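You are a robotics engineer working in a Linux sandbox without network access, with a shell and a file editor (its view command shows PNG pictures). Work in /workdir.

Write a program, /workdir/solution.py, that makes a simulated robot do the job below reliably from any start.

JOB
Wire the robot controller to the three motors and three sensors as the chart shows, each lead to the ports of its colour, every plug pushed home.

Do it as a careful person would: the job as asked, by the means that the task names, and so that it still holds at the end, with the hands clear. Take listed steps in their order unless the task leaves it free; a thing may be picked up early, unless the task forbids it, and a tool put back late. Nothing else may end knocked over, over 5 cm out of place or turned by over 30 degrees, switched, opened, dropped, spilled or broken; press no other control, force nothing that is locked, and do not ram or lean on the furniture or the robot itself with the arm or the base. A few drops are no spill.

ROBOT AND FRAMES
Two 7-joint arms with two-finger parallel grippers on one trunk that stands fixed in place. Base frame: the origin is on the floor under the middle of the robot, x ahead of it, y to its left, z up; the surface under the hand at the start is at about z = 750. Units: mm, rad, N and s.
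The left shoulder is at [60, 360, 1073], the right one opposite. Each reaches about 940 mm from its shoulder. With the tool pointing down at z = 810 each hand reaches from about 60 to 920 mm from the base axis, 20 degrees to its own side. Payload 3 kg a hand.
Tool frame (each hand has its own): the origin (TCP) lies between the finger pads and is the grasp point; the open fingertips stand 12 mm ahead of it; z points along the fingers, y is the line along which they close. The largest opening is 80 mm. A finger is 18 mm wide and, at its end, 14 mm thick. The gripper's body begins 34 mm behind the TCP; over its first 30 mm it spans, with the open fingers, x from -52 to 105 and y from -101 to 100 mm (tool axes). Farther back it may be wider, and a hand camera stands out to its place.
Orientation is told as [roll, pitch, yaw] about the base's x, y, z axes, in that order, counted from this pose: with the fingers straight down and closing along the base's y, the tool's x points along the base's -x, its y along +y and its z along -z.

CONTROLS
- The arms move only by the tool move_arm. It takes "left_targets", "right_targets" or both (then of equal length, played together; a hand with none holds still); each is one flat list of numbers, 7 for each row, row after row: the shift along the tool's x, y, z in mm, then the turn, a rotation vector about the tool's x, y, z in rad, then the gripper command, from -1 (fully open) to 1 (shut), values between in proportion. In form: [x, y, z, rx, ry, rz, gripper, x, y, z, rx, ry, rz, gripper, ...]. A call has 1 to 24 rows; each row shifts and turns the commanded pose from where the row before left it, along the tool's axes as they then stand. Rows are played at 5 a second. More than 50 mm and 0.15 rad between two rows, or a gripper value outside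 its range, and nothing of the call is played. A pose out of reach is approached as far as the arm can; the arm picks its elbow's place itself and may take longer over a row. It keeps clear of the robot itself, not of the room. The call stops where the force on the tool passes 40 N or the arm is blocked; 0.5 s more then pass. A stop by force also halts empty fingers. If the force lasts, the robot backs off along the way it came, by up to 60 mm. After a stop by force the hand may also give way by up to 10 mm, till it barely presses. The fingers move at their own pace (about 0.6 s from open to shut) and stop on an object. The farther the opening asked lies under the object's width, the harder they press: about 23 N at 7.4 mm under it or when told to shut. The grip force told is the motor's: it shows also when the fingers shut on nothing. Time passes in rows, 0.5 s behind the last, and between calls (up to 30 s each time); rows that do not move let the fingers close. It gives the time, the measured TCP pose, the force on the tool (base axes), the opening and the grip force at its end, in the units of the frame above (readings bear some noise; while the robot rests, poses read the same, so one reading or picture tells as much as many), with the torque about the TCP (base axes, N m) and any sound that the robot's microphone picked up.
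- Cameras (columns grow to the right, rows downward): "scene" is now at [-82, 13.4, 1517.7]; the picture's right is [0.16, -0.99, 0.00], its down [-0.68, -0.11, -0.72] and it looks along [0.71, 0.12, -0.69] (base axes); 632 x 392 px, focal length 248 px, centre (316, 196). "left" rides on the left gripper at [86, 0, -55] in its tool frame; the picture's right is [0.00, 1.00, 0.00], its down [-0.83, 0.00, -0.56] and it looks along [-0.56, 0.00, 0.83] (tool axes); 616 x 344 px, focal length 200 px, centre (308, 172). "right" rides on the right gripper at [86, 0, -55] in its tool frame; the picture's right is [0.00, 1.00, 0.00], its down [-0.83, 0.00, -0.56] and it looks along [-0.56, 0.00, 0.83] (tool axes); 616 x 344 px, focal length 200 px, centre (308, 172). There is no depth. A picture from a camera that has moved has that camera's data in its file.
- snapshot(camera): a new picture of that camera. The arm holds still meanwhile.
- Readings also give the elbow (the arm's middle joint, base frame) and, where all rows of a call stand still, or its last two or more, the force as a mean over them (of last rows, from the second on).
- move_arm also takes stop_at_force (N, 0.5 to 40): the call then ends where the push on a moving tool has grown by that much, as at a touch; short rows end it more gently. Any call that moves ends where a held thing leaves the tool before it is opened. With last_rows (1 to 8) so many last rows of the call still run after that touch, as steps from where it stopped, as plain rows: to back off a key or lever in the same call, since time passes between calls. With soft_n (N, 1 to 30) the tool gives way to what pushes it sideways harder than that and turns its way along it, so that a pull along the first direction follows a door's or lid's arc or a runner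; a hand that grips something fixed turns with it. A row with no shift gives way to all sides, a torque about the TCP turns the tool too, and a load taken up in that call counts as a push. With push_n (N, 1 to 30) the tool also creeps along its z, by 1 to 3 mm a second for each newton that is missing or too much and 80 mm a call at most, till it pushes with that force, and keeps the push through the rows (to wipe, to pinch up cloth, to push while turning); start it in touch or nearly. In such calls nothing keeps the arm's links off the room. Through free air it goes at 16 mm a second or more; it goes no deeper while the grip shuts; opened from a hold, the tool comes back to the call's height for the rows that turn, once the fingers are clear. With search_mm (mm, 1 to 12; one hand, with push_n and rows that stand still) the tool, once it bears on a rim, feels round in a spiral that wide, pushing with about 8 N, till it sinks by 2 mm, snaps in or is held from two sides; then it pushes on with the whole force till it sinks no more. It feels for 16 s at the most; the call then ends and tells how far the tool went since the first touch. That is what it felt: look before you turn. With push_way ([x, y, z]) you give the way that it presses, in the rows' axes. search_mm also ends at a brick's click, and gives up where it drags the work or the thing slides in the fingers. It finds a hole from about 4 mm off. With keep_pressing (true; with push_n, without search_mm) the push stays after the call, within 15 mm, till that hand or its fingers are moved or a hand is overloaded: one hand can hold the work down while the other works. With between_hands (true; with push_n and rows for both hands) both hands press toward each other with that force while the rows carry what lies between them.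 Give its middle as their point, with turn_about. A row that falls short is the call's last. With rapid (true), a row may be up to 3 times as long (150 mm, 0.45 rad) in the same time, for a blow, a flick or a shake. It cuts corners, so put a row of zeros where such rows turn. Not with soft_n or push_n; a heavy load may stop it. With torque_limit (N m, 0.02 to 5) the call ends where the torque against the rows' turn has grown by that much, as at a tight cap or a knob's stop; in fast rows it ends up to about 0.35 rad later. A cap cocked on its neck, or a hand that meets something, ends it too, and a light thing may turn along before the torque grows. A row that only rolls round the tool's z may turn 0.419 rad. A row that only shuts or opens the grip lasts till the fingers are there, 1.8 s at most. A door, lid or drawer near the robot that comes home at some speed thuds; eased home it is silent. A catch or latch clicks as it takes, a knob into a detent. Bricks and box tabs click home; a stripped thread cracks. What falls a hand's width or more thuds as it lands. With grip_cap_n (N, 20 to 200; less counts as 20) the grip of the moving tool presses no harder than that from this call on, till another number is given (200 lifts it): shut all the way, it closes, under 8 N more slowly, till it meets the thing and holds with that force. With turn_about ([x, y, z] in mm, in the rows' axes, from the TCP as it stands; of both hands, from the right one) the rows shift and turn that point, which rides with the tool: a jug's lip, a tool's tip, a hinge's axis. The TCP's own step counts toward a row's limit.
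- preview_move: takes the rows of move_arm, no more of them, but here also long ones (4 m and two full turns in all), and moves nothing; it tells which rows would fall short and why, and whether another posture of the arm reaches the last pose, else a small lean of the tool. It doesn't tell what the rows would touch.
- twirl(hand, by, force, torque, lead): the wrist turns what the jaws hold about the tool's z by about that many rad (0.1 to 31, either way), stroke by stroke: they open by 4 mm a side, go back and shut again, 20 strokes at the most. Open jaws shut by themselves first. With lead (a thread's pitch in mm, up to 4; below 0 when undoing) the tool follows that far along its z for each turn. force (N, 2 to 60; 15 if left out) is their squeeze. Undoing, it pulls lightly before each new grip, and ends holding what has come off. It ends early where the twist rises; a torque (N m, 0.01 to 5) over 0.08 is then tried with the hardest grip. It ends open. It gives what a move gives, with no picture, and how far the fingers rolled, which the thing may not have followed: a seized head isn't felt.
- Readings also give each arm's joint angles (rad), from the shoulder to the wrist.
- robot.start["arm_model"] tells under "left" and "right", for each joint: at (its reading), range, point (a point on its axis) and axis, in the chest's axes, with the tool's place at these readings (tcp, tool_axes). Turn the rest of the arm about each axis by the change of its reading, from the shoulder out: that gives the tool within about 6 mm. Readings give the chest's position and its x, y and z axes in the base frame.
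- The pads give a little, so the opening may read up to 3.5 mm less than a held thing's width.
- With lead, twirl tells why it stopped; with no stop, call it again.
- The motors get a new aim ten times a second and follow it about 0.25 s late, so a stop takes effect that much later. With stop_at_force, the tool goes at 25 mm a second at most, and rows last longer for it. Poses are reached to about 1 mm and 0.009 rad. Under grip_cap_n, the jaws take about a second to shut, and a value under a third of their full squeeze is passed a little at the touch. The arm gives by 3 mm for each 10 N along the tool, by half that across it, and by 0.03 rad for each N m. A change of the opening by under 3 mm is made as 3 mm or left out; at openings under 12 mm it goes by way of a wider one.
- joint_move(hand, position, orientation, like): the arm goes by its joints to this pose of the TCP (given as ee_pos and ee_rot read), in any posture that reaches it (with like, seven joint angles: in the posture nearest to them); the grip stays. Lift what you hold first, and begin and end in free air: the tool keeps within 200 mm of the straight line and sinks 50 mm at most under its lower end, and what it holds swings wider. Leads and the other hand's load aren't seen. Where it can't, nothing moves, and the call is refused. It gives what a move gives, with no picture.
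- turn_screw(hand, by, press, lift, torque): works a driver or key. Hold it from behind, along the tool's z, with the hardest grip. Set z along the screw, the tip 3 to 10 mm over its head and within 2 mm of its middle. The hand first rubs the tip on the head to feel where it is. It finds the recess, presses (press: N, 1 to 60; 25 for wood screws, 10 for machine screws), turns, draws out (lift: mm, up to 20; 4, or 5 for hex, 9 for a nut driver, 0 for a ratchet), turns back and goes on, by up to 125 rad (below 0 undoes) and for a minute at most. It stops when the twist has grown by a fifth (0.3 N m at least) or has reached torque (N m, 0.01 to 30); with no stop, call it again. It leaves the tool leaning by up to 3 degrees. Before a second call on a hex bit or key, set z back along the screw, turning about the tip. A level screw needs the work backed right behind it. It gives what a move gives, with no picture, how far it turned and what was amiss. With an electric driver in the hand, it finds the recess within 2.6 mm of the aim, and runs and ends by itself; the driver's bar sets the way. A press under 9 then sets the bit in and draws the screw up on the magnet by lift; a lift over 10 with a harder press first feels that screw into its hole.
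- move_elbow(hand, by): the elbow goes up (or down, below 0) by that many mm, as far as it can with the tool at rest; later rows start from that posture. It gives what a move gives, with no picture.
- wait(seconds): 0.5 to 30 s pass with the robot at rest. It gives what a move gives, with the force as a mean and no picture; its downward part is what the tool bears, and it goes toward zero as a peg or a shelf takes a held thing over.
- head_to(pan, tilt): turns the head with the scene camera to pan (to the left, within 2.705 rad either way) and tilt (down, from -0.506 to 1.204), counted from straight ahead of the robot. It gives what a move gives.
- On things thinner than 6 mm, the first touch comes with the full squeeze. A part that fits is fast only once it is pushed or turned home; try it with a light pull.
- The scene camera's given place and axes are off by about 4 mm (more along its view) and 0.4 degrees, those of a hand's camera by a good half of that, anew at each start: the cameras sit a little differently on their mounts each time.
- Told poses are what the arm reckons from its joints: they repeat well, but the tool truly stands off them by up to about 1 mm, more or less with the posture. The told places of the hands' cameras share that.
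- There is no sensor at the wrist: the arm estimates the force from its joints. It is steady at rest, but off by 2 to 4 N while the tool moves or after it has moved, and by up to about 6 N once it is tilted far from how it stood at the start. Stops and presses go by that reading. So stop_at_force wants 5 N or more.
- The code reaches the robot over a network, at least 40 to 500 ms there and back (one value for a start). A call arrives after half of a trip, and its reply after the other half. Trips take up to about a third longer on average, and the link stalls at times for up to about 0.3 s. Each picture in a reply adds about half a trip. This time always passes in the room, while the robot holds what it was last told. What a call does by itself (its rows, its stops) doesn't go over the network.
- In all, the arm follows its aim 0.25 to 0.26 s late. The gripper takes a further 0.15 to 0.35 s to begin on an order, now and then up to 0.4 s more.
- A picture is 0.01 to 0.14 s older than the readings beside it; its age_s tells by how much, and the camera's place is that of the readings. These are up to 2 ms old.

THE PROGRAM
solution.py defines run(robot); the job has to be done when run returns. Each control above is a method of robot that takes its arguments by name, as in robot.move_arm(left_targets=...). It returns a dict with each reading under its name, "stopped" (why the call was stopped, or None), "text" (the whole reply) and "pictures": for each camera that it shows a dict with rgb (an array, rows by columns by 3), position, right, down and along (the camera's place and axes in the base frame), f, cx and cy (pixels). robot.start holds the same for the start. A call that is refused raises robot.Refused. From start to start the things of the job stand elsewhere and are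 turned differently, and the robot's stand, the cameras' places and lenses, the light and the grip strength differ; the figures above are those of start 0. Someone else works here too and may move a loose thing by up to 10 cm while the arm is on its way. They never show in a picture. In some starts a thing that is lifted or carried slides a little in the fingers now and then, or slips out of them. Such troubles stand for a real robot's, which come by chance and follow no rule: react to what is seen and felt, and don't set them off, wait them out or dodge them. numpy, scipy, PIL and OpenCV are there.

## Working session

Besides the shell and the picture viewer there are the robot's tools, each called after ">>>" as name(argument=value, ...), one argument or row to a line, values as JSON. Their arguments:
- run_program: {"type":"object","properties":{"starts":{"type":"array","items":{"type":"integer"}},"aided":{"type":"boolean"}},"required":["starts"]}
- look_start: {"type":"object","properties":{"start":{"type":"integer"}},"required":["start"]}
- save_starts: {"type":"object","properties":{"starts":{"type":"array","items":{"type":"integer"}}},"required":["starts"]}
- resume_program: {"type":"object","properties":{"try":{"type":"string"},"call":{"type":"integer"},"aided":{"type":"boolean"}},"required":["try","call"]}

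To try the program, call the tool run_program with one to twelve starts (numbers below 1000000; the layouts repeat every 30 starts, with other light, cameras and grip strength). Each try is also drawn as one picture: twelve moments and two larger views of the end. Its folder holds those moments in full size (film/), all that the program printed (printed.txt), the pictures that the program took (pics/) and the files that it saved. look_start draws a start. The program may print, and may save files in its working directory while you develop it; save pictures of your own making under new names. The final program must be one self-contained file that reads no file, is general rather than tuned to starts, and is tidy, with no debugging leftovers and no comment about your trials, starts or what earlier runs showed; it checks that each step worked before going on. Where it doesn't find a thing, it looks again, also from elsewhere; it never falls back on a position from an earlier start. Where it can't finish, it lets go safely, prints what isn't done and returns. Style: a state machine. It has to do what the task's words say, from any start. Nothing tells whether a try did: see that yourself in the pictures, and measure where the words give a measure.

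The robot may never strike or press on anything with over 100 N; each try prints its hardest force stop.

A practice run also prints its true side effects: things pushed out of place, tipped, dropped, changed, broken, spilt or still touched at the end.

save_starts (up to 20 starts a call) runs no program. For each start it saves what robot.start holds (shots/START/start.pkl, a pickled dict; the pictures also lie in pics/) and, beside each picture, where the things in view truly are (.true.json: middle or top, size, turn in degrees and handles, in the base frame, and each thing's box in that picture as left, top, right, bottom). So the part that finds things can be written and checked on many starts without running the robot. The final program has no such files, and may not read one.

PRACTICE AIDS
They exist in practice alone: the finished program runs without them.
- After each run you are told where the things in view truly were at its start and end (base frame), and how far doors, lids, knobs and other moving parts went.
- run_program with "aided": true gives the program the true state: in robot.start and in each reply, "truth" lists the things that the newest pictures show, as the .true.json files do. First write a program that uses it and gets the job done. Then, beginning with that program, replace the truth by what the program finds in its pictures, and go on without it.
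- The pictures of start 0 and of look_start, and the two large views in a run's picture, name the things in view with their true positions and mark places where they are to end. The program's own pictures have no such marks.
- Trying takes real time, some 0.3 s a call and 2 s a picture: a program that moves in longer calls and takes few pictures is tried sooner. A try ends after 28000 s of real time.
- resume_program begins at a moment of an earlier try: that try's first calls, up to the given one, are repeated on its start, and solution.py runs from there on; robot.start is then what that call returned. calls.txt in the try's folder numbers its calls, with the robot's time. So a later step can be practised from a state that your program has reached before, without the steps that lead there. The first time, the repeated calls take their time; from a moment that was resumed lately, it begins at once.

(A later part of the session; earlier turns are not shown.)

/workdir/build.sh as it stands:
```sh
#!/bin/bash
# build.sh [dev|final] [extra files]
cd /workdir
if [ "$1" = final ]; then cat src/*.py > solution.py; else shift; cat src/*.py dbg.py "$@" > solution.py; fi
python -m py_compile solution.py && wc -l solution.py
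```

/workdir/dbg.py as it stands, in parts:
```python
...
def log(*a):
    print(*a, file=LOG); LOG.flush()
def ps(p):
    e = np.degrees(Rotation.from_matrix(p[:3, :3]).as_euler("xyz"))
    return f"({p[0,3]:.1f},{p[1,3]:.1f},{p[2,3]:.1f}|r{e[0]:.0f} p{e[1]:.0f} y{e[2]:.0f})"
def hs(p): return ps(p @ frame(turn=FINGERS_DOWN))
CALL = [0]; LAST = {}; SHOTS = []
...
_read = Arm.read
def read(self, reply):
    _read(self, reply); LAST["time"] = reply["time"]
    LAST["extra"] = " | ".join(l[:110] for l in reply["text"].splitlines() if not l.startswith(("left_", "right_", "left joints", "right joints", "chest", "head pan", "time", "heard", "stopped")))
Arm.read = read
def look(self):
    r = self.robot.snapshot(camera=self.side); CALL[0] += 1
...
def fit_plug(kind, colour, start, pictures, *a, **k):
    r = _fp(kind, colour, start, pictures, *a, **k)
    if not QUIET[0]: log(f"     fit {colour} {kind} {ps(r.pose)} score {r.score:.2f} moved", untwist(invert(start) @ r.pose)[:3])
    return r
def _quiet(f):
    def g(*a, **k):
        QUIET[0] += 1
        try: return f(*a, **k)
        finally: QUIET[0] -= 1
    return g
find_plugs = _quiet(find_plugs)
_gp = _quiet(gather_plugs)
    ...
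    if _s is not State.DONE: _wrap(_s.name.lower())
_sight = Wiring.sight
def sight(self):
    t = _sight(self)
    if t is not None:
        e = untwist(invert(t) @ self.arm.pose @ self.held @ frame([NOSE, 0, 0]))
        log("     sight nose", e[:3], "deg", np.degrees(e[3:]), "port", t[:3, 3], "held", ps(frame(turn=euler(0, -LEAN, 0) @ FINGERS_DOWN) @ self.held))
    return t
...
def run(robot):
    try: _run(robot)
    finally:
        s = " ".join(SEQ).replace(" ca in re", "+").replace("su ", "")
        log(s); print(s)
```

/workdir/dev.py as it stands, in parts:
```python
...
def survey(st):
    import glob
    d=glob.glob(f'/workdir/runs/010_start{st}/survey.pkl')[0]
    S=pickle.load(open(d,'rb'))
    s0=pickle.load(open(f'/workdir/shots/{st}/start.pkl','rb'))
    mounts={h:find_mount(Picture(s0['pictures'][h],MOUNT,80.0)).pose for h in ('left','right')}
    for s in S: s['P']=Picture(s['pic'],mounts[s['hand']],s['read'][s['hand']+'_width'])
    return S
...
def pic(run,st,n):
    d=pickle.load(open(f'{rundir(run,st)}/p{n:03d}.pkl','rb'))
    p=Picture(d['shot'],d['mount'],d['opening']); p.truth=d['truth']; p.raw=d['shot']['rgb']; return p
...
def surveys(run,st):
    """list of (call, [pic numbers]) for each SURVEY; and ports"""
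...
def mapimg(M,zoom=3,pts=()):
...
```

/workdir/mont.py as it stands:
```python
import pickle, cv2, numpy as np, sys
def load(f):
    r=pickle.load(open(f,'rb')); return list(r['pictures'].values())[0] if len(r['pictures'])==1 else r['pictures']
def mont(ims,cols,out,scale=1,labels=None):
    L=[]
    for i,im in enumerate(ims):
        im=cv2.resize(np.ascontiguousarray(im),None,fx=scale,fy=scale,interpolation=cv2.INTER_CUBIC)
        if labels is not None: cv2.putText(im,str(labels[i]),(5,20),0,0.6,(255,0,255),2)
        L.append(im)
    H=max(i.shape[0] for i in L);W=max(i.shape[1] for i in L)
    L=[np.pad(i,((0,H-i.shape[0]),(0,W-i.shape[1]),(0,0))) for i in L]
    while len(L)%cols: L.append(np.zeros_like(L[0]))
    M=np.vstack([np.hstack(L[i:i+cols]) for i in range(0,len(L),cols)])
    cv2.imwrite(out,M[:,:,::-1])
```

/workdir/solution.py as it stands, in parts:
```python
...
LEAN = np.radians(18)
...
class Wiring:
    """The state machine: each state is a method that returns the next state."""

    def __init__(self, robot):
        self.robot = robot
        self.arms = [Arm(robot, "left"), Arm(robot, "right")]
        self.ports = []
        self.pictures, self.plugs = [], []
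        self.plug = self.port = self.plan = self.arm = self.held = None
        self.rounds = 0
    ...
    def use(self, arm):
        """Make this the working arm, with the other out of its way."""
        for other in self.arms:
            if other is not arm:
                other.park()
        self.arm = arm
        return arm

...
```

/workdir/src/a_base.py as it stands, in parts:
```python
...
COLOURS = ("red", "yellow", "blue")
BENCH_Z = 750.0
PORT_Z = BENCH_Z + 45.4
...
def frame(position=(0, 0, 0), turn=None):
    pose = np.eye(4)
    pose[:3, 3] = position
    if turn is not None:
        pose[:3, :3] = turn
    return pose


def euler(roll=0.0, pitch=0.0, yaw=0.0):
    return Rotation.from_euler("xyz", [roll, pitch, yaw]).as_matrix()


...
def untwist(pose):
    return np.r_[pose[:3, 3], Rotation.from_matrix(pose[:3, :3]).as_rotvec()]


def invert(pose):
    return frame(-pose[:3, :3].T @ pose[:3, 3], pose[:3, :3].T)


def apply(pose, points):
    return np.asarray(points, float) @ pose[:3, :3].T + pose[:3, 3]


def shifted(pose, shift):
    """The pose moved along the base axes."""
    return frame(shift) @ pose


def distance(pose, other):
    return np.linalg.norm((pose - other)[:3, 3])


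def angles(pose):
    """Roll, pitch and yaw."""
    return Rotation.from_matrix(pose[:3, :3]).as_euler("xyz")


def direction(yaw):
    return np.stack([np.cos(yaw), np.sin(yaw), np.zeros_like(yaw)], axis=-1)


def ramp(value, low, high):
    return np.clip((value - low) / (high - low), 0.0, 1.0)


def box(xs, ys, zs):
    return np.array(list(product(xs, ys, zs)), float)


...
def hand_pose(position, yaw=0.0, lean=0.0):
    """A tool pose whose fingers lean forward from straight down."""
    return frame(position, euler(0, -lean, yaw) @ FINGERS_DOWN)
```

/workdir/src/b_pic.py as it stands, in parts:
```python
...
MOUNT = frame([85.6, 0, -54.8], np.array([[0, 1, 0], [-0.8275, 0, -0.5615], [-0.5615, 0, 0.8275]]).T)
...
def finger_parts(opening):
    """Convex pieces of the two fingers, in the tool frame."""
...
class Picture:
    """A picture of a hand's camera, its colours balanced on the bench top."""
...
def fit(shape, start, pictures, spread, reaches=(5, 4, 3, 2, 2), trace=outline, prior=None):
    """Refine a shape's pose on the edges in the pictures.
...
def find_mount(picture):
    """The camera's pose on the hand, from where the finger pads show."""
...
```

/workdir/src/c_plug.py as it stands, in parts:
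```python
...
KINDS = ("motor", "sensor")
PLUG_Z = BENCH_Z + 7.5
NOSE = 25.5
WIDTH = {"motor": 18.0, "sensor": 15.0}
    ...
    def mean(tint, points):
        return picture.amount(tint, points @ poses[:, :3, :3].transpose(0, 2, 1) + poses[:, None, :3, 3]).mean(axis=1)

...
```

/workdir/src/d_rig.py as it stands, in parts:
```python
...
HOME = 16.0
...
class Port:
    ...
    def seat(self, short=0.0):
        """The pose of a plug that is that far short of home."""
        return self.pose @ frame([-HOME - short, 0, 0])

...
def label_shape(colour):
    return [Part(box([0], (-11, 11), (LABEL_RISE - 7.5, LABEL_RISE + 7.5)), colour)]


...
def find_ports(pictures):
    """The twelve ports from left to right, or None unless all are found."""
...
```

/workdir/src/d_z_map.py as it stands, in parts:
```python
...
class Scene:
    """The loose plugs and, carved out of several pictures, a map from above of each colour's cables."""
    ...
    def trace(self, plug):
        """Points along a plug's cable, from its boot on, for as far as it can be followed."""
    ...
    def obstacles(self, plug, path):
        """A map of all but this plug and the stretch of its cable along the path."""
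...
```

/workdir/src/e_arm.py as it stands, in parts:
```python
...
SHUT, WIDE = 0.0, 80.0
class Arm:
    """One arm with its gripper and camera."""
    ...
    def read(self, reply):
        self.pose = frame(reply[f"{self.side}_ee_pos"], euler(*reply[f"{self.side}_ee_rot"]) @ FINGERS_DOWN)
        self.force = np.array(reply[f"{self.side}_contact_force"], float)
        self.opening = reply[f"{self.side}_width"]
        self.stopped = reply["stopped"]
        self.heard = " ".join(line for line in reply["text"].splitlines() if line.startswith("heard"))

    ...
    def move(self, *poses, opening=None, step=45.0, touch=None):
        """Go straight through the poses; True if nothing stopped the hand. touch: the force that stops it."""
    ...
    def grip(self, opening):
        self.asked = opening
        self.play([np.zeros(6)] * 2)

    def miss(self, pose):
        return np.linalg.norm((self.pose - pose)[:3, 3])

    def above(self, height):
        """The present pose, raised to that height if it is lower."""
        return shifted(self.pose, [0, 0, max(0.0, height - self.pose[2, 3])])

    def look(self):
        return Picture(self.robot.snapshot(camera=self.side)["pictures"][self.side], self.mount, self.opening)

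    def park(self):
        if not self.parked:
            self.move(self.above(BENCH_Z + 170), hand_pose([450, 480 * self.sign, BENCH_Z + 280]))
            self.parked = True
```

View /workdir/v/a.png

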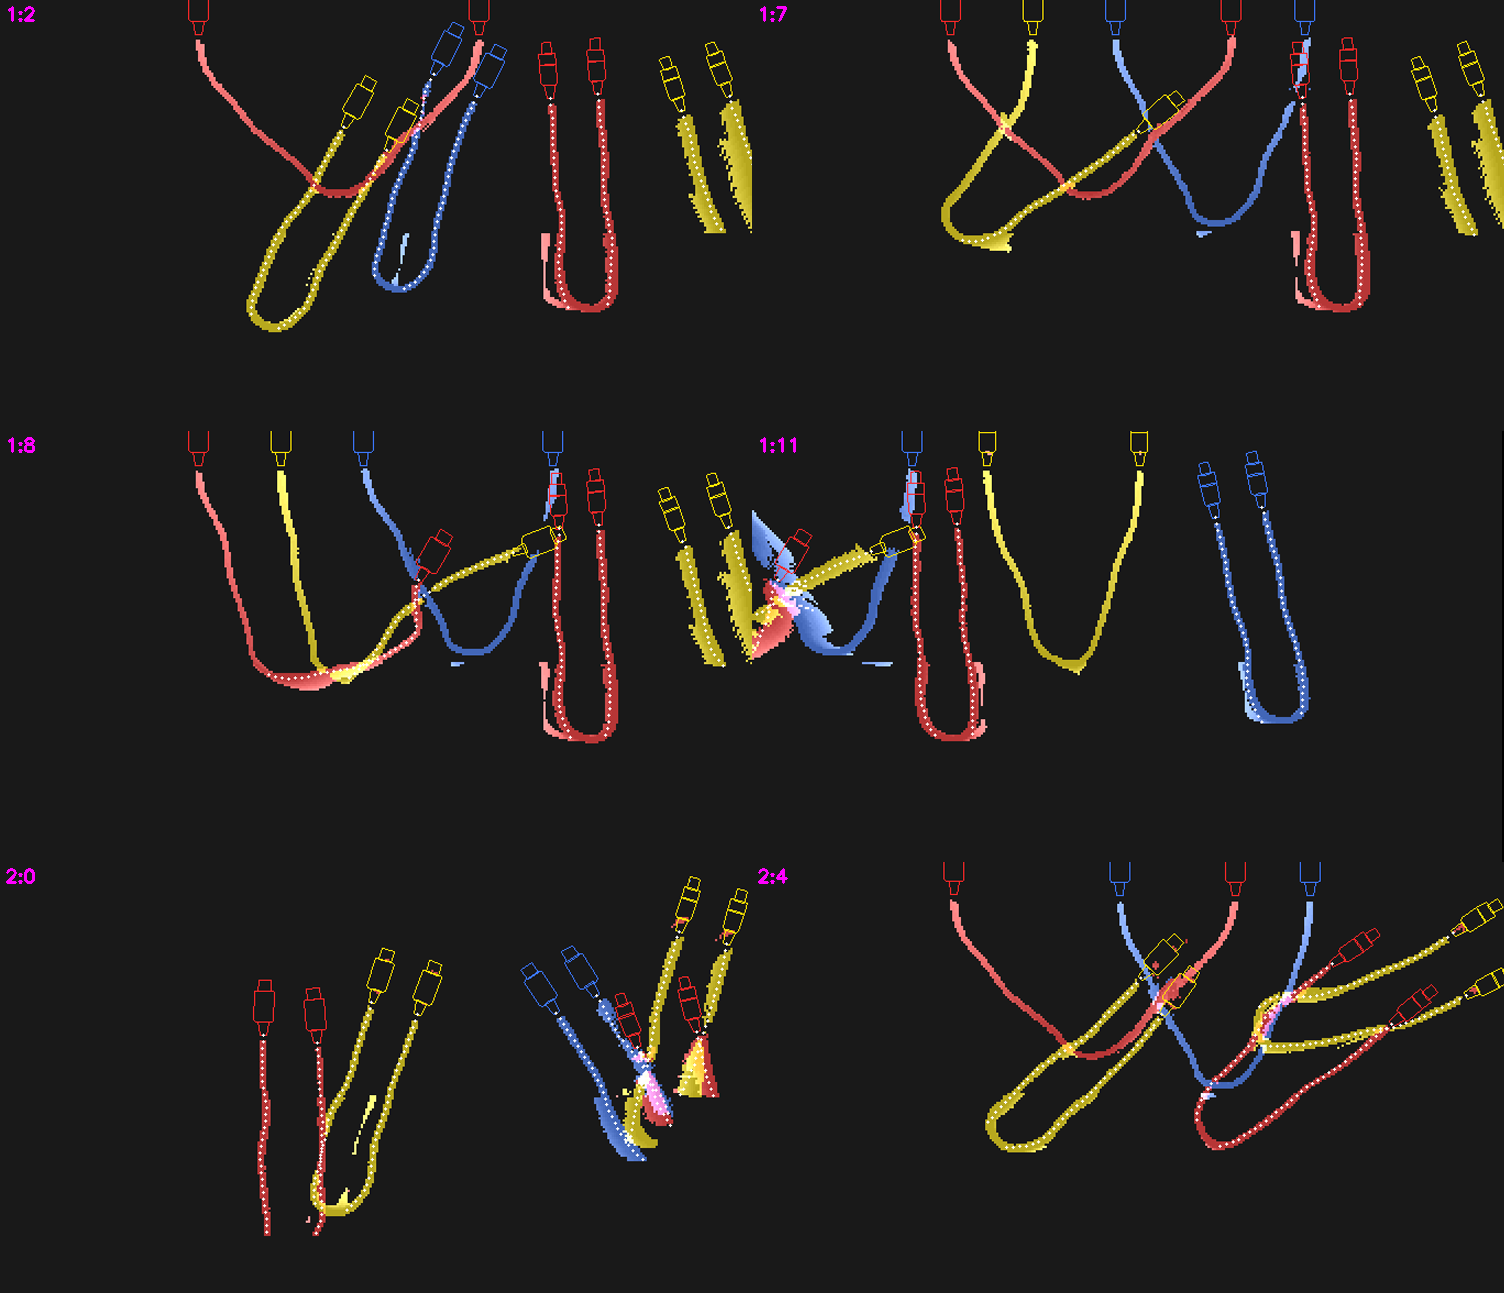

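```bash
cd /workdir && cat > src/f_plan.py <<'EOF'


# ---------------------------------------------------------------- choosing what to do next

RIG_HEIGHT = 100.0
CABLE_LENGTH = 430.0
HAND_HULL = np.vstack([box(np.linspace(-20, 20, 9), np.linspace(-100, 100, 41), [-34]),
                       box((-52, -40, -28), (-15, 0, 15), [-47])])
Plan = namedtuple("Plan", "cost plug port arm pose opening shift", defaults=[None])


def resting(plug):
    """The pose in which the jaws will hold a plug: unrolled, and flat if it lies on the bench."""
    (x, y, z), (_, pitch, yaw) = plug.pose[:3, 3], angles(plug.pose)
    if z < PLUG_Z + 2.5:
        z, pitch = PLUG_Z, 0.0
    return frame([x, y, z], euler(0, pitch, yaw))


def grasp_pose(point, floor, yaw, lean):
    """The hand over a point, its fingertips at the height of floor."""
    return hand_pose([point[0], point[1], floor + 9 * np.sin(lean) + 12 * np.cos(lean)], yaw, lean)


def plug_grasp_pose(pose, back, lean):
    point = apply(pose, [-back, 0, 0])
    return grasp_pose(point, max(point[2] - 6.3, BENCH_Z + 1.2), angles(pose)[2], lean)


def rig_clearance(pose, opening, ports, with_plugs=True):
    """The least gap between the hand and the rig with the plugs that are in it."""
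    to_rig = invert(ports[0].pose)
    points = apply(to_rig @ pose, np.vstack([HAND_HULL] + finger_parts(opening)))
    span = apply(to_rig, ports[-1].pose[:3, 3])[1]
    gap = np.max([-points[:, 0], points[:, 1] - 40, span - 40 - points[:, 1],
                  points[:, 2] + PORT_Z - BENCH_Z - RIG_HEIGHT], axis=0).min()
    for port in ports:
        if port.filled and with_plugs:
            offset = points - apply(to_rig, port.pose[:3, 3])
            for length, radius in ((29, 10), (45, 4)):
                nearest = np.clip(offset[:, :1], -length, 0) * [1, 0, 0]
                gap = min(gap, np.linalg.norm(offset - nearest, axis=1).min() - radius)
    return gap


class Planner:
    """The ways to get one loose plug nearer to its port."""

    def __init__(self, scene, plug, port, ports, arms):
        self.scene, self.plug, self.port, self.ports, self.arms = scene, plug, port, ports, arms
        self.pose = resting(plug)
        self.path = scene.trace(plug)
        self.obstacles = scene.obstacles(plug, self.path)
        self.mate = next(other for other in ports if other is not port and (other.kind, other.colour) == plug[:2])

    def crowding(self, points, yaw, opening, ahead=0.0, margin=0.0):
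        """How much is in the way of the fingers at these points: about 1 for a cable across one finger."""
        side = opening / 2 + 15 + margin
        spots = box(np.arange(-9 - margin, 12.1 + ahead + margin, 1.5), np.linspace(-side, side, int(side / 0.75)), [0])
        weights = np.where(np.abs(spots[:, 1]) < opening / 2, 2.0, spots[:, 0] <= 12 + margin)
        return self.scene.read(self.obstacles, np.asarray(points)[..., None, :] + spots @ euler(yaw=yaw).T) @ weights / 45

    def covering(self):
        """How likely the cable is to come to lie on other loose plugs, once this one is in its port."""
        here, there = self.port.pose[:3, 3], self.mate.pose[:3, 3]
        across = (there - here) / 2
        out = -self.port.pose[:3, 0] * np.sqrt((CABLE_LENGTH / 2) ** 2 - across @ across)
        share = np.linspace(0.2, 1, 30)[:, None]
        leg = here + out * share + across * share ** 1.8
        gaps = [np.linalg.norm((leg - other.pose[:3, 3])[:, :2], axis=1).min() for other in self.scene.loose if other is not self.plug]
        return np.sum(ramp(np.array(gaps), 50, 20))

    def direct(self):
        """Plans that take the plug by its body to the port."""
        yaw = angles(self.pose)[2]
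        if self.plug.kind == "motor" and abs(np.sin(angles(self.plug.pose)[0])) > 0.6:
            return
        for back, extra in product((2, 5, 8), (12, 8, 5)):
            opening = WIDTH[self.plug.kind] + extra
            crowd = self.crowding(apply(self.pose, [-back, 0, 0]), yaw, opening, ahead=10 + back)
            for lean in np.radians([18, 22, 25, 13]):
                pose = plug_grasp_pose(self.pose, back, lean)
                pushed = self.port.seat() @ invert(self.pose) @ pose
                if rig_clearance(pose, opening, self.ports) < 3 or rig_clearance(pushed, opening, self.ports, False) < 3:
                    continue
                for arm in self.arms:
                    margin = min(arm.margin(pose), arm.margin(shifted(pushed, [6, 0, 0])))
                    if margin > 6:
                        cost = 2 * crowd + 0.02 * (back - 2) + 0.02 * (12 - extra) + abs(lean - 0.31) + 0.3 * ramp(margin, 40, 6)
                        yield Plan(cost, self.plug, self.port, arm, pose, opening)

    def shifts(self):
        """Shifts of the plug over the bench, and how badly it would lie after each."""
        place, yaw = self.pose[:3, 3], angles(self.pose)[2]
        shifts = np.vstack([far * direction(np.linspace(0, 2 * np.pi, 24, endpoint=False)) for far in range(30, 151, 15)])
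        width = WIDTH[self.plug.kind] + 12
        costs = sum(self.crowding(place + shifts, yaw, width, 12, margin) / 3 for margin in (0, 6, 14))
        out = -apply(invert(self.port.pose), place + shifts)[:, 0]
        costs += 3 * ramp(out, 85 + 50 * abs(np.sin(yaw)), 50) + 3 * ramp(out, 220, 300) + 0.002 * np.linalg.norm(shifts, axis=1)
        grasp = plug_grasp_pose(self.pose, 2, 0.38)
        pushed = self.port.seat(-6) @ invert(self.pose) @ grasp
        able = [arm for arm in self.arms if arm.margin(pushed) > 6] or self.arms
        costs += [ramp(max(arm.margin(shifted(grasp, shift)) for arm in able), 30, -90) * 4 for shift in shifts]
        return shifts, costs

    def pulls(self):
        """Plans that take the cable and draw the plug to a free place."""
        shifts, costs = self.shifts()
        for index in range(2, len(self.path) - 2):
            point, behind = self.path[index], index * TRACE_STEP
            way = self.path[index - 2] - self.path[index + 2]
            yaw = np.arctan2(way[1], way[0])
            if not 0 < self.scene.read(self.scene.cables[self.plug.colour], point) < 12:
                continue
            chord = direction(np.arctan2(*(self.pose[:3, 3] - point)[1::-1]))
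            drawn = np.maximum(-shifts @ chord, 0)
            sway = np.linalg.norm(shifts + drawn[:, None] * chord, axis=1)
            total = costs + sway * (0.002 + (behind / 600) ** 2 + behind / 20000) + 0.002 * behind + 0.3 * ramp(behind, 24, 12)
            if self.mate.filled:
                span = np.linalg.norm(point + shifts - self.mate.seat(25)[:3, 3], axis=1)
                total += 5 * ramp(span, CABLE_LENGTH - behind - 110, CABLE_LENGTH - behind - 40)
            shift = shifts[total.argmin()]
            for opening, lean, turn in product((20, 14), np.radians([4, 14]), (0, -0.4, 0.4)):
                heading = (yaw + np.pi / 2) % np.pi - np.pi / 2 + turn
                pose = grasp_pose(point, BENCH_Z + 0.4 - 3 * lean, heading, lean)
                cost = total.min() + 2 * self.crowding(point, heading, opening) + 0.02 * (20 - opening) + lean + abs(turn)
                if min(rig_clearance(end, opening, self.ports) for end in (pose, shifted(pose, shift))) > 3:
                    for arm in self.arms:
                        margin = min(arm.margin(pose), arm.margin(shifted(pose, shift)))
                        if margin > 6:
                            yield Plan(cost + 0.3 * ramp(margin, 60, 6), self.plug, self.port, arm, pose, opening, shift)
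EOF
python - <<'EOF'
s=open('/workdir/src/e_arm.py').read()
s=s.replace('''    def miss(self, pose):
        return np.linalg.norm((self.pose - pose)[:3, 3])

''','')
open('/workdir/src/e_arm.py','w').write(s)
EOF
cat > src/g_job.py <<'EOF'


# ---------------------------------------------------------------- the job

class State(Enum):
    CALIBRATE = auto()
    FIND_RIG = auto()
    SURVEY = auto()
    CHOOSE = auto()
    PULL = auto()
    GRASP = auto()
    CARRY = auto()
    INSERT = auto()
    RELEASE = auto()
    PUT_BACK = auto()
    LET_GO = auto()
    FINISH = auto()
    DONE = auto()


HOVER = 55.0
TRAVEL_Z = BENCH_Z + 130
STATION_PITCH = 80.0
MOST_ROUNDS = 26


class Wiring:
    """The state machine: each state is a method that returns the next state."""

    def __init__(self, robot):
        self.robot = robot
        self.arms = [Arm(robot, "left"), Arm(robot, "right")]
        self.arm = self.arms[0]
        self.ports = []
        self.kinds = list(KINDS)
        self.checked = set()
        self.tried = []
        self.scene = self.plan = self.held = None

    def run(self):
        state = State.CALIBRATE
        while state is not State.DONE:
            state = getattr(self, state.name.lower())()

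    # ---- helpers

    def use(self, arm):
        """Make this the working arm, with the other out of its way."""
        for other in self.arms:
            if other is not arm:
                other.park()
        self.arm = arm
        return arm

    def look_from(self, pose, arm=None):
        while arm is None:
            arm = next((arm for arm in [self.arm] + self.arms if arm.margin(pose) > 15), None)
            pose = pose if arm else shifted(pose, [-10, 0, 0])
        self.use(arm).move(arm.above(TRAVEL_Z), pose, opening=WIDE)
        return arm.look()

    def station(self, column):
        """A place to look at the bench from; the columns count to the left from the rig's middle."""
        away, lean = ((215, -8), (125, 4))[column % 2]
        x, y, _ = np.mean([port.pose[:3, 3] for port in self.ports], axis=0) + [-away, STATION_PITCH * column, 0]
        return hand_pose([x, y, BENCH_Z + 175], 0, np.radians(lean))

    def open_ports(self, kind):
        return [port for port in self.ports if port.kind == kind and not port.filled]

    def hover(self, opening):
        """Bring the planned arm over the planned grasp."""
        arm, pose = self.use(self.plan.arm), self.plan.pose
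        self.checked.clear()
        self.tried.append(pose)
        return arm.move(arm.above(TRAVEL_Z), shifted(pose, [0, 0, 110]), shifted(pose, [0, 0, HOVER]), opening=opening)

    def take(self, pose, opening, width):
        """Come down on a thing and shut the fingers; True if they hold something of that width."""
        arm = self.arm
        if arm.move(shifted(pose, [0, 0, 22]), opening=opening, step=5, touch=8):
            arm.move(pose, step=2, touch=8)
        if distance(arm.pose, pose) > 6:
            return False
        arm.grip(SHUT)
        return -2 < arm.opening - width < 0.8

    def sight(self):
        """Look at the held plug and its port; gives the port's pose as this arm sees it, or None."""
        arm, port = self.arm, self.plan.port
        picture = arm.look()
        plug = fit_plug(port.kind, port.colour, picture.tool @ self.held, [picture], [4, 0.5, 3, 0.02, 0.1, 0.01], (7, 6, 5, 4, 3, 2, 2))
        label = fit(label_shape(port.colour), port.pose, [picture], [2, 3, 2, 1e-4, 1e-4, 1e-4], (7, 5, 3, 2))
        if plug.score < 0.3 or label.support < 0.4:
            return None
        self.held = invert(picture.tool) @ plug.pose
        return arm.pose @ invert(picture.tool) @ label.pose

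    def aim(self, rise):
        """Line the plug up just before its port; gives the pose to push along, or None."""
        for _ in range(4):
            target = self.sight()
            if target is None:
                return None
            target = shifted(target, [0, 0, rise])
            if rig_clearance(target @ frame([-HOME, 0, 0]) @ invert(self.held), self.arm.opening, self.ports, False) < 1:
                return None
            ready = target @ frame([-NOSE - 4, 0, 0])
            error = untwist(invert(ready) @ self.arm.pose @ self.held)
            if abs(error[0]) < 3 and np.hypot(*error[1:3]) < 0.8 and np.linalg.norm(error[3:]) < 0.025:
                return target
            self.arm.move(ready @ invert(self.held), step=4, touch=10)
        return target if np.linalg.norm(error[:3]) < 2.5 else None

    # ---- states

    def calibrate(self):
        for arm in self.arms:
            found = find_mount(Picture(self.robot.start["pictures"][arm.side], MOUNT, arm.opening))
            arm.mount = found.pose
        return State.FIND_RIG

    def find_rig(self):
        pictures = []
        for x, ys in ((570, (330, 90)), (610, (210, -20, 450)), (520, (270, 30))):
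            for arm, y in product(self.arms[::-1], ys):
                pictures.append(self.look_from(hand_pose([x, y * arm.sign, BENCH_Z + 190], 0, np.radians(25)), arm))
            self.ports = find_ports(pictures) or []
            if self.ports:
                return State.SURVEY
        return State.FINISH

    def survey(self):
        """Look over the half of the bench with the ports of one kind, and farther if a plug is not there."""
        kind = self.kinds[0]
        side = 1 if self.ports[0].kind == kind else -1
        pictures, columns = {}, set(side * np.arange(-1, 6))
        while columns - pictures.keys():
            todo = sorted(columns - pictures.keys())
            ends = [distance(self.station(column), self.arm.pose) for column in (todo[0], todo[-1])]
            for column in todo if ends[0] < ends[1] else todo[::-1]:
                pictures[column] = self.look_from(self.station(column))
            for port in self.ports:
                if min(abs(picture.place[1] - port.pose[1, 3]) for picture in pictures.values()) < 50:
                    short = plug_in_port(port, list(pictures.values()))
                    port.filled = short is not None
                    port.home = port.filled and port.home and short < 4
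            self.scene = Scene(list(pictures.values()), self.ports)
            plugs = [plug for plug in self.scene.loose if plug.kind == kind]
            for plug in plugs:
                place = (plug.pose - self.station(0))[1, 3] / STATION_PITCH
                columns |= {int(np.floor(place - 0.4)), int(np.ceil(place + 0.4)), int(round(place))}
            if len(plugs) < len(self.open_ports(kind)):
                columns |= set(side * np.arange(-4, 8))
        return State.CHOOSE

    def choose(self):
        kind = self.kinds[0]
        plans = []
        for colour in COLOURS:
            ports = [port for port in self.open_ports(kind) if port.colour == colour]
            plugs = sorted([plug for plug in self.scene.loose if plug[:2] == (kind, colour)][:len(ports)], key=lambda plug: -plug.pose[1, 3])
            if len(plugs) == 1:
                ports.sort(key=lambda port: distance(port.pose, plugs[0].pose))
            for plug, port in zip(plugs, ports):
                plans += self.plans_for(Planner(self.scene, plug, port, self.ports, self.arms))
        if plans and len(self.tried) < MOST_ROUNDS:
            self.plan = min(plans, key=lambda plan: plan.cost)
            return State.GRASP if self.plan.shift is None else State.PULL
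        self.checked.add(kind)
        self.kinds.reverse()
        return State.FINISH if len(self.checked) == len(KINDS) else State.SURVEY

    def plans_for(self, planner):
        """The best direct plan for a plug and, if that is a poor one, the best pull."""
        def best(plans, extra):
            plans = [plan._replace(cost=plan.cost + extra + 0.4 * sum(distance(plan.pose, pose) < 12 for pose in self.tried)) for plan in plans]
            return sorted(plans, key=lambda plan: plan.cost)[:1]

        order = 0.5 * planner.covering() + 0.2 * (planner.port.on_controller and not planner.mate.filled)
        direct = best(planner.direct(), order)
        if direct and direct[0].cost - order < 0.8:
            return direct
        return [plan._replace(cost=plan.cost + 1.5) for plan in direct] + best(planner.pulls(), order + 1.5)

    def pull(self):
        """Draw a plug that can't be taken as it lies to a free place, by its cable."""
        arm, plan = self.plan.arm, self.plan
        if self.hover(plan.opening) and self.take(plan.pose, plan.opening, 5.0):
            start = arm.pose
            arm.move(shifted(start, [0, 0, 8]), shifted(start, 0.3 * plan.shift + [0, 0, 22]),
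                     shifted(start, plan.shift + [0, 0, 22]), step=5, touch=10)
            arm.move(shifted(arm.pose, [0, 0, start[2, 3] + 3 - arm.pose[2, 3]]), step=3, touch=8)
        return State.LET_GO

    def grasp(self):
        arm, plan = self.plan.arm, self.plan
        if not self.hover(plan.opening + 10):
            return State.SURVEY
        plug = plan.plug
        seen = fit_plug(plug.kind, plug.colour, plug.pose, [arm.look()], [2, 3, 1, 0.1, 0.05, 0.1], (7, 5, 4, 3, 2))
        if seen.score < 0.25 or distance(seen.pose, plug.pose) > 8:
            return State.SURVEY
        before = resting(plug)
        now = frame([*seen.pose[:2, 3], before[2, 3]], euler(0, angles(before)[1], angles(seen.pose)[2]))
        pose = now @ invert(before) @ plan.pose
        arm.move(shifted(pose, [0, 0, HOVER - 5]), opening=plan.opening)
        if not self.take(pose, plan.opening, WIDTH[plug.kind]):
            return State.LET_GO
        self.held = invert(shifted(pose, [0, 0, (arm.pose - pose)[2, 3]])) @ now
        return State.CARRY

    def carry(self):
        arm, port = self.arm, self.plan.port
        entry = port.seat(28) @ invert(self.held)
        over = shifted(entry, [0, 0, 28])
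        low = shifted(arm.pose, [min(0.0, (entry - arm.pose)[0, 3] - 25), 0, 4])
        high = shifted(low, [0, 0, (over - low)[2, 3]])
        return State.INSERT if arm.move(low, high, over, entry, step=20, touch=14) else State.PUT_BACK

    def insert(self):
        arm = self.arm
        for rise in (0.0, 1.2, -1.2):
            target = self.aim(rise)
            if target is None:
                break
            for force in (20, 30):
                arm.move(target @ frame([-HOME + 10, 0, 0]) @ invert(self.held), step=1.0, touch=force)
                if "snap" in arm.heard:
                    self.plan.port.filled = self.plan.port.home = True
                    return State.RELEASE
                if apply(invert(target) @ arm.pose @ self.held, [NOSE, 0, 0])[0] < 5 or arm.opening < 5:
                    break
            arm.move(target @ frame([-NOSE - 8, 0, 0]) @ invert(self.held), step=4)
        return State.PUT_BACK

    def release(self):
        arm, way = self.arm, self.plan.port.pose[:3, 0]
        for _ in range(3):
            push = -arm.force @ way
            if push < 4:
                break
            arm.move(shifted(arm.pose, -way * push / 4))
        arm.grip(arm.opening + 3.5)
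        arm.move(shifted(arm.pose, [0, 0, 22]), shifted(arm.pose, -20 * way + [0, 0, 60]), step=8)
        return State.SURVEY

    def put_back(self):
        """Lay the plug down where it was taken, if it is still in the hand."""
        arm, plan = self.arm, self.plan
        if arm.opening > 5:
            height = max(arm.pose[2, 3], PORT_Z + 35)
            out = shifted(arm.pose, [min(0.0, (plan.port.seat(30) - arm.pose)[0, 3]), 0, 0])
            spot = shifted(plan.pose, [min(0.0, (plan.port.seat(60) - plan.pose)[0, 3]), 0, 0])
            arm.move(out, *(shifted(pose, [0, 0, height - pose[2, 3]]) for pose in (out, spot)), step=20, touch=14)
            arm.move(shifted(arm.pose, [0, 0, (spot - arm.pose)[2, 3] + 1]), step=3, touch=8)
        return State.LET_GO

    def let_go(self):
        self.arm.grip(max(self.plan.opening, self.arm.opening))
        self.arm.move(shifted(self.arm.pose, [0, 0, HOVER]), step=15)
        return State.SURVEY

    def finish(self):
        for arm in self.arms:
            arm.park()
        if not self.ports:
            print("Not done: the controller, motors and sensors were not found.")
        for port in self.ports:
            if not port.home:
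                print(f"Not done: the {port} is not pushed home.")
        return State.DONE


def run(robot):
    Wiring(robot).run()
EOF
python - <<'EOF'
s=open('/workdir/dbg.py').read()
a=s.index('find_plugs = _quiet(find_plugs)'); b=s.index('_sight = Wiring.sight')
s=s[:a]+'''_pip = _quiet(plug_in_port)
SHORT = {}
def plug_in_port(port, pictures):
    r = _pip(port, pictures); SHORT[port] = r; return r
_si = _quiet(Scene.__init__)
def si(self, pictures, ports):
    _si(self, pictures, ports)
    log("   filled", "".join("1" if p.filled else "0" for p in ports), "short", [round(float(SHORT[p]), 1) for p in ports if SHORT.get(p) is not None], "pics", [p.n for p in pictures])
    for p in sorted(self.loose, key=lambda p: -p.pose[1, 3]): log(f"   plug {p.colour[0]}{p.kind[0]} {ps(p.pose)} {p.score:.2f}")
Scene.__init__ = si
def pn(port): return f"{port.colour[0]}{port.kind[0]}{'C' if port.on_controller else 'D'}"
def pl(g): return f"{pn(g.port)} {g.cost:.2f} {g.arm.side[0]} {hs(g.pose)} open {g.opening} " + ("" if g.shift is None else f"shift {g.shift[:2]}")
_pf = Wiring.plans_for
def plans_for(self, planner):
    r = _pf(self, planner)
    log(f"   option cover {planner.covering():.1f}:", "; ".join(pl(g) for g in r))
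    return r
Wiring.plans_for = plans_for
SEQ = []
def _wrap(name):
    f = getattr(Wiring, name)
    def g(self):
        log(f"{name.upper()} call {CALL[0]} t {LAST.get('time')}", pl(self.plan) if name in ("grasp", "pull") else "")
        r = f(self)
        if name == "find_rig": log("  ports", [(p.colour[0] + p.kind[0], p.pose[:2, 3].round(1).tolist()) for p in self.ports])
        if name in ("grasp", "pull"): SEQ.append(("" if name == "grasp" else "PULL:") + pn(self.plan.port))
        elif name not in ("survey", "choose", "calibrate", "find_rig"): SEQ.append(name[:3])
        return r
    setattr(Wiring, name, g)
for _s in State:
    if _s is not State.DONE: _wrap(_s.name.lower())
'''+s[b:]
s=s.replace("euler(0, -LEAN, 0)","euler(0, -0.314, 0)")
s=s.replace('''.replace(" ca in re", "+").replace("su ", "")''','''.replace(" car ins rel", "+").replace(" let", "/")''')
s=s.replace('''    _read(self, reply); LAST["time"] = reply["time"]
''','''    _read(self, reply); LAST["time"] = reply["time"]
    if "pop" in self.heard or "thud" in self.heard: SEQ.append("(" + self.heard[7:] + ")")
    if "left the tool" in (self.stopped or ""): SEQ.append("(slip)")
''')
s=s.replace('''"heard", "stopped")))''','''"heard", "stopped", "stops so far")))''')
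open('/workdir/dbg.py','w').write(s)
EOF
cat > t9.py <<'EOF'
from dev import *
import time
class R: start=pickle.load(open('/workdir/shots/1/start.pkl','rb'))
ims=[];lab=[]
for st,ks in ((1,(2,7,8,11)),(2,(0,4))):
    S,ports=surveys(13,st)
    for k in ks:
        P=[pic(13,st,n) for n in S[k][1]]
        for p in ports: p.filled=plug_in_port(p,P) is not None
        M=Scene(P,ports); W=Wiring(R); W.ports=ports; W.scene=M; pts=[]
        pf=W.plans_for
        def plans_for(pl):
            t=time.time(); r=pf(pl)
            for g in r:
                print(st,k,g.port,f'{g.cost:.2f} cover {pl.covering():.1f}',g.arm.side,g.pose[:3,3].round(),g.opening,g.shift,round(time.time()-t,1))
                if g.shift is not None:
                    pts.append((np.linspace(g.pose[:3,3],g.pose[:3,3]+g.shift,20),(255,255,255)))
                    pts.append((apply(g.pose,box((-9,0,9),[s*(g.opening/2+d) for s in(-1,1) for d in (0,7,14)],[8])),(0,255,0)))
                    pts.append((apply(pl.pose,box(np.arange(-24,26,4),(-9,9),[0]))+g.shift,(255,0,255)))
            return r
        W.plans_for=plans_for
        if k==11: W.kinds.reverse()
        W.choose()
        ims+=[mapimg(M,2,pts)]; lab+=[f'{st}:{k}']
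mont(ims,2,'v/a.png',1.1,lab)
EOF
python t9.py
```

```text
1 2 yellow motor lead at the motor 0.11 cover 0.2 left [688. 252. 765.] 30.0 None 0.0
1 2 yellow motor lead at the controller 10.15 cover 1.2 left [667. 213. 765.] 23.0 None 0.3
1 2 yellow motor lead at the controller 4.44 cover 1.2 left [579. 262. 763.] 20 [-103.92   60.      0.  ] 0.3
1 2 blue motor lead at the motor 3.53 cover 1.7 left [731. 174. 765.] 23.0 None 0.3
1 2 blue motor lead at the motor 5.18 cover 1.7 left [706. 187. 763.] 14 [-144.89  -38.82    0.  ] 0.3
1 2 blue motor lead at the controller 5.30 cover 1.0 left [711. 135. 765.] 23.0 None 0.3
1 2 blue motor lead at the controller 2.71 cover 1.0 left [658. 159. 763.] 20 [-86.93  23.29   0.  ] 0.3
1 7 yellow motor lead at the controller 10.52 cover 0.2 left [679. 207. 765.] 23.0 None 0.4
1 7 yellow motor lead at the controller 2.52 cover 0.2 left [635. 262. 763.] 14 [-106.07  106.07    0.  ] 0.4
1 8 red motor lead at the controller 4.75 cover 0.0 left [667. 183. 772.] 23.0 None 0.2
1 8 red motor lead at the controller 7.71 cover 0.0 left [613. 197. 763.] 14 [-19.41  72.44   0.  ] 0.2
1 8 yellow motor lead at the controller 8.34 cover 1.0 left [680.  91. 782.] 23.0 None 0.3
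1 8 yellow motor lead at the controller 3.34 cover 1.0 left [665. 131. 763.] 20 [-11.65  43.47   0.  ] 0.3
1 11 red sensor lead at the controller 14.52 cover 1.0 left [719.  69. 765.] 20.0 None 0.4
1 11 red sensor lead at the controller 3.35 cover 1.0 left [630.  70. 763.] 20 [-150.    0.    0.] 0.4
1 11 red sensor lead at the sensor 0.76 cover 1.2 right [722.  34. 765.] 20.0 None 0.0
1 11 blue sensor lead at the controller 0.20 cover 0.0 right [ 728. -198.  765.] 27.0 None 0.0
1 11 blue sensor lead at the sensor 0.00 cover 0.0 right [ 737. -241.  765.] 27.0 None 0.0
2 0 red motor lead at the motor 0.50 cover 1.0 left [650. 339. 765.] 30.0 None 0.0
2 0 red motor lead at the controller 1.15 cover 1.9 left [643. 292. 765.] 30.0 None 0.0
2 0 yellow motor lead at the motor 0.61 cover 0.5 left [679. 234. 765.] 30.0 None 0.0
2 0 yellow motor lead at the controller 0.70 cover 0.0 left [668. 192. 765.] 30.0 None 0.0
2 0 blue motor lead at the motor 1.14 cover 2.0 left [667.  85. 765.] 23.0 None 0.0
2 0 blue motor lead at the controller 0.81 cover 1.0 left [683.  49. 765.] 26.0 None 0.0
2 4 yellow motor lead at the motor 7.32 cover 0.0 left [696. 210. 765.] 23.0 None 0.4
2 4 yellow motor lead at the motor 2.11 cover 0.0 left [658. 246. 763.] 14 [-37.5   64.95   0.  ] 0.4
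2 4 yellow motor lead at the controller 19.30 cover 0.0 left [665. 193. 765.] 23.0 None 0.4
2 4 yellow motor lead at the controller 3.24 cover 0.0 left [580. 266. 763.] 20 [-90.93  52.5    0.  ] 0.4
```

View /workdir/v/a.png

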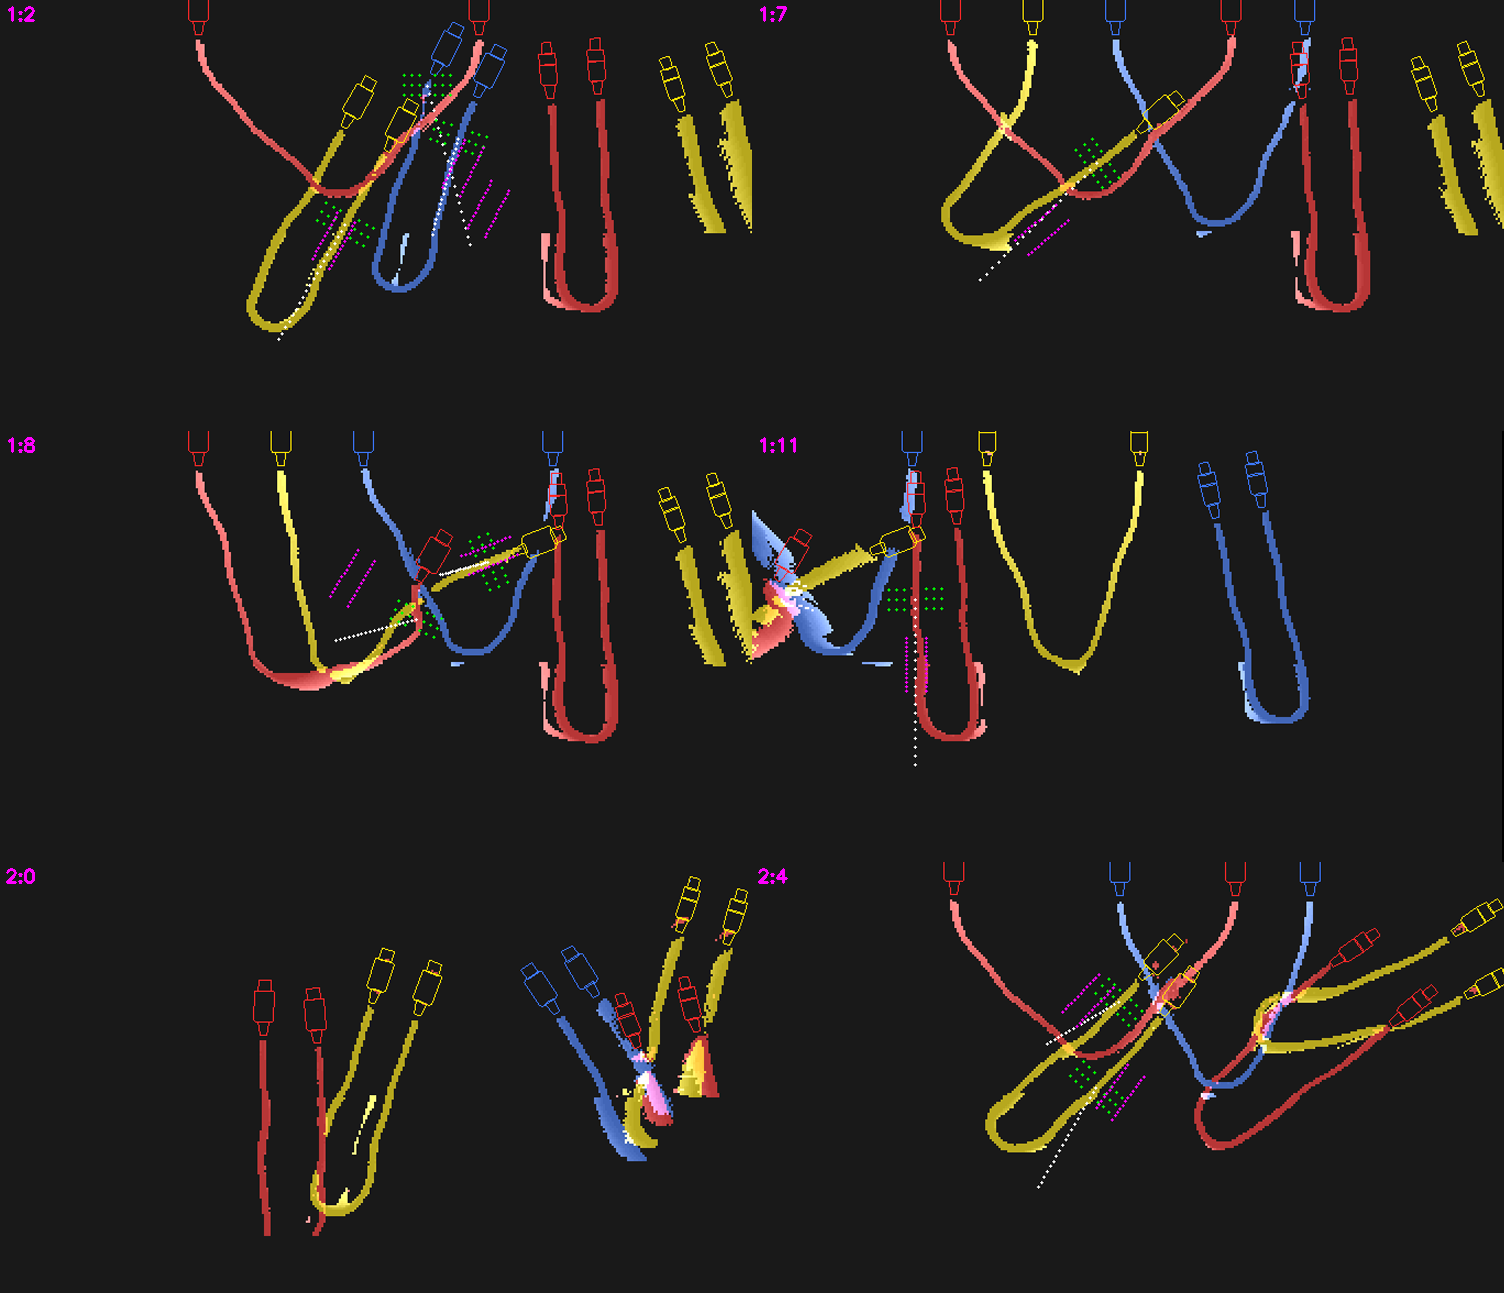

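```bash
cd /workdir && ./build.sh dev
```

```text
1215 solution.py
```

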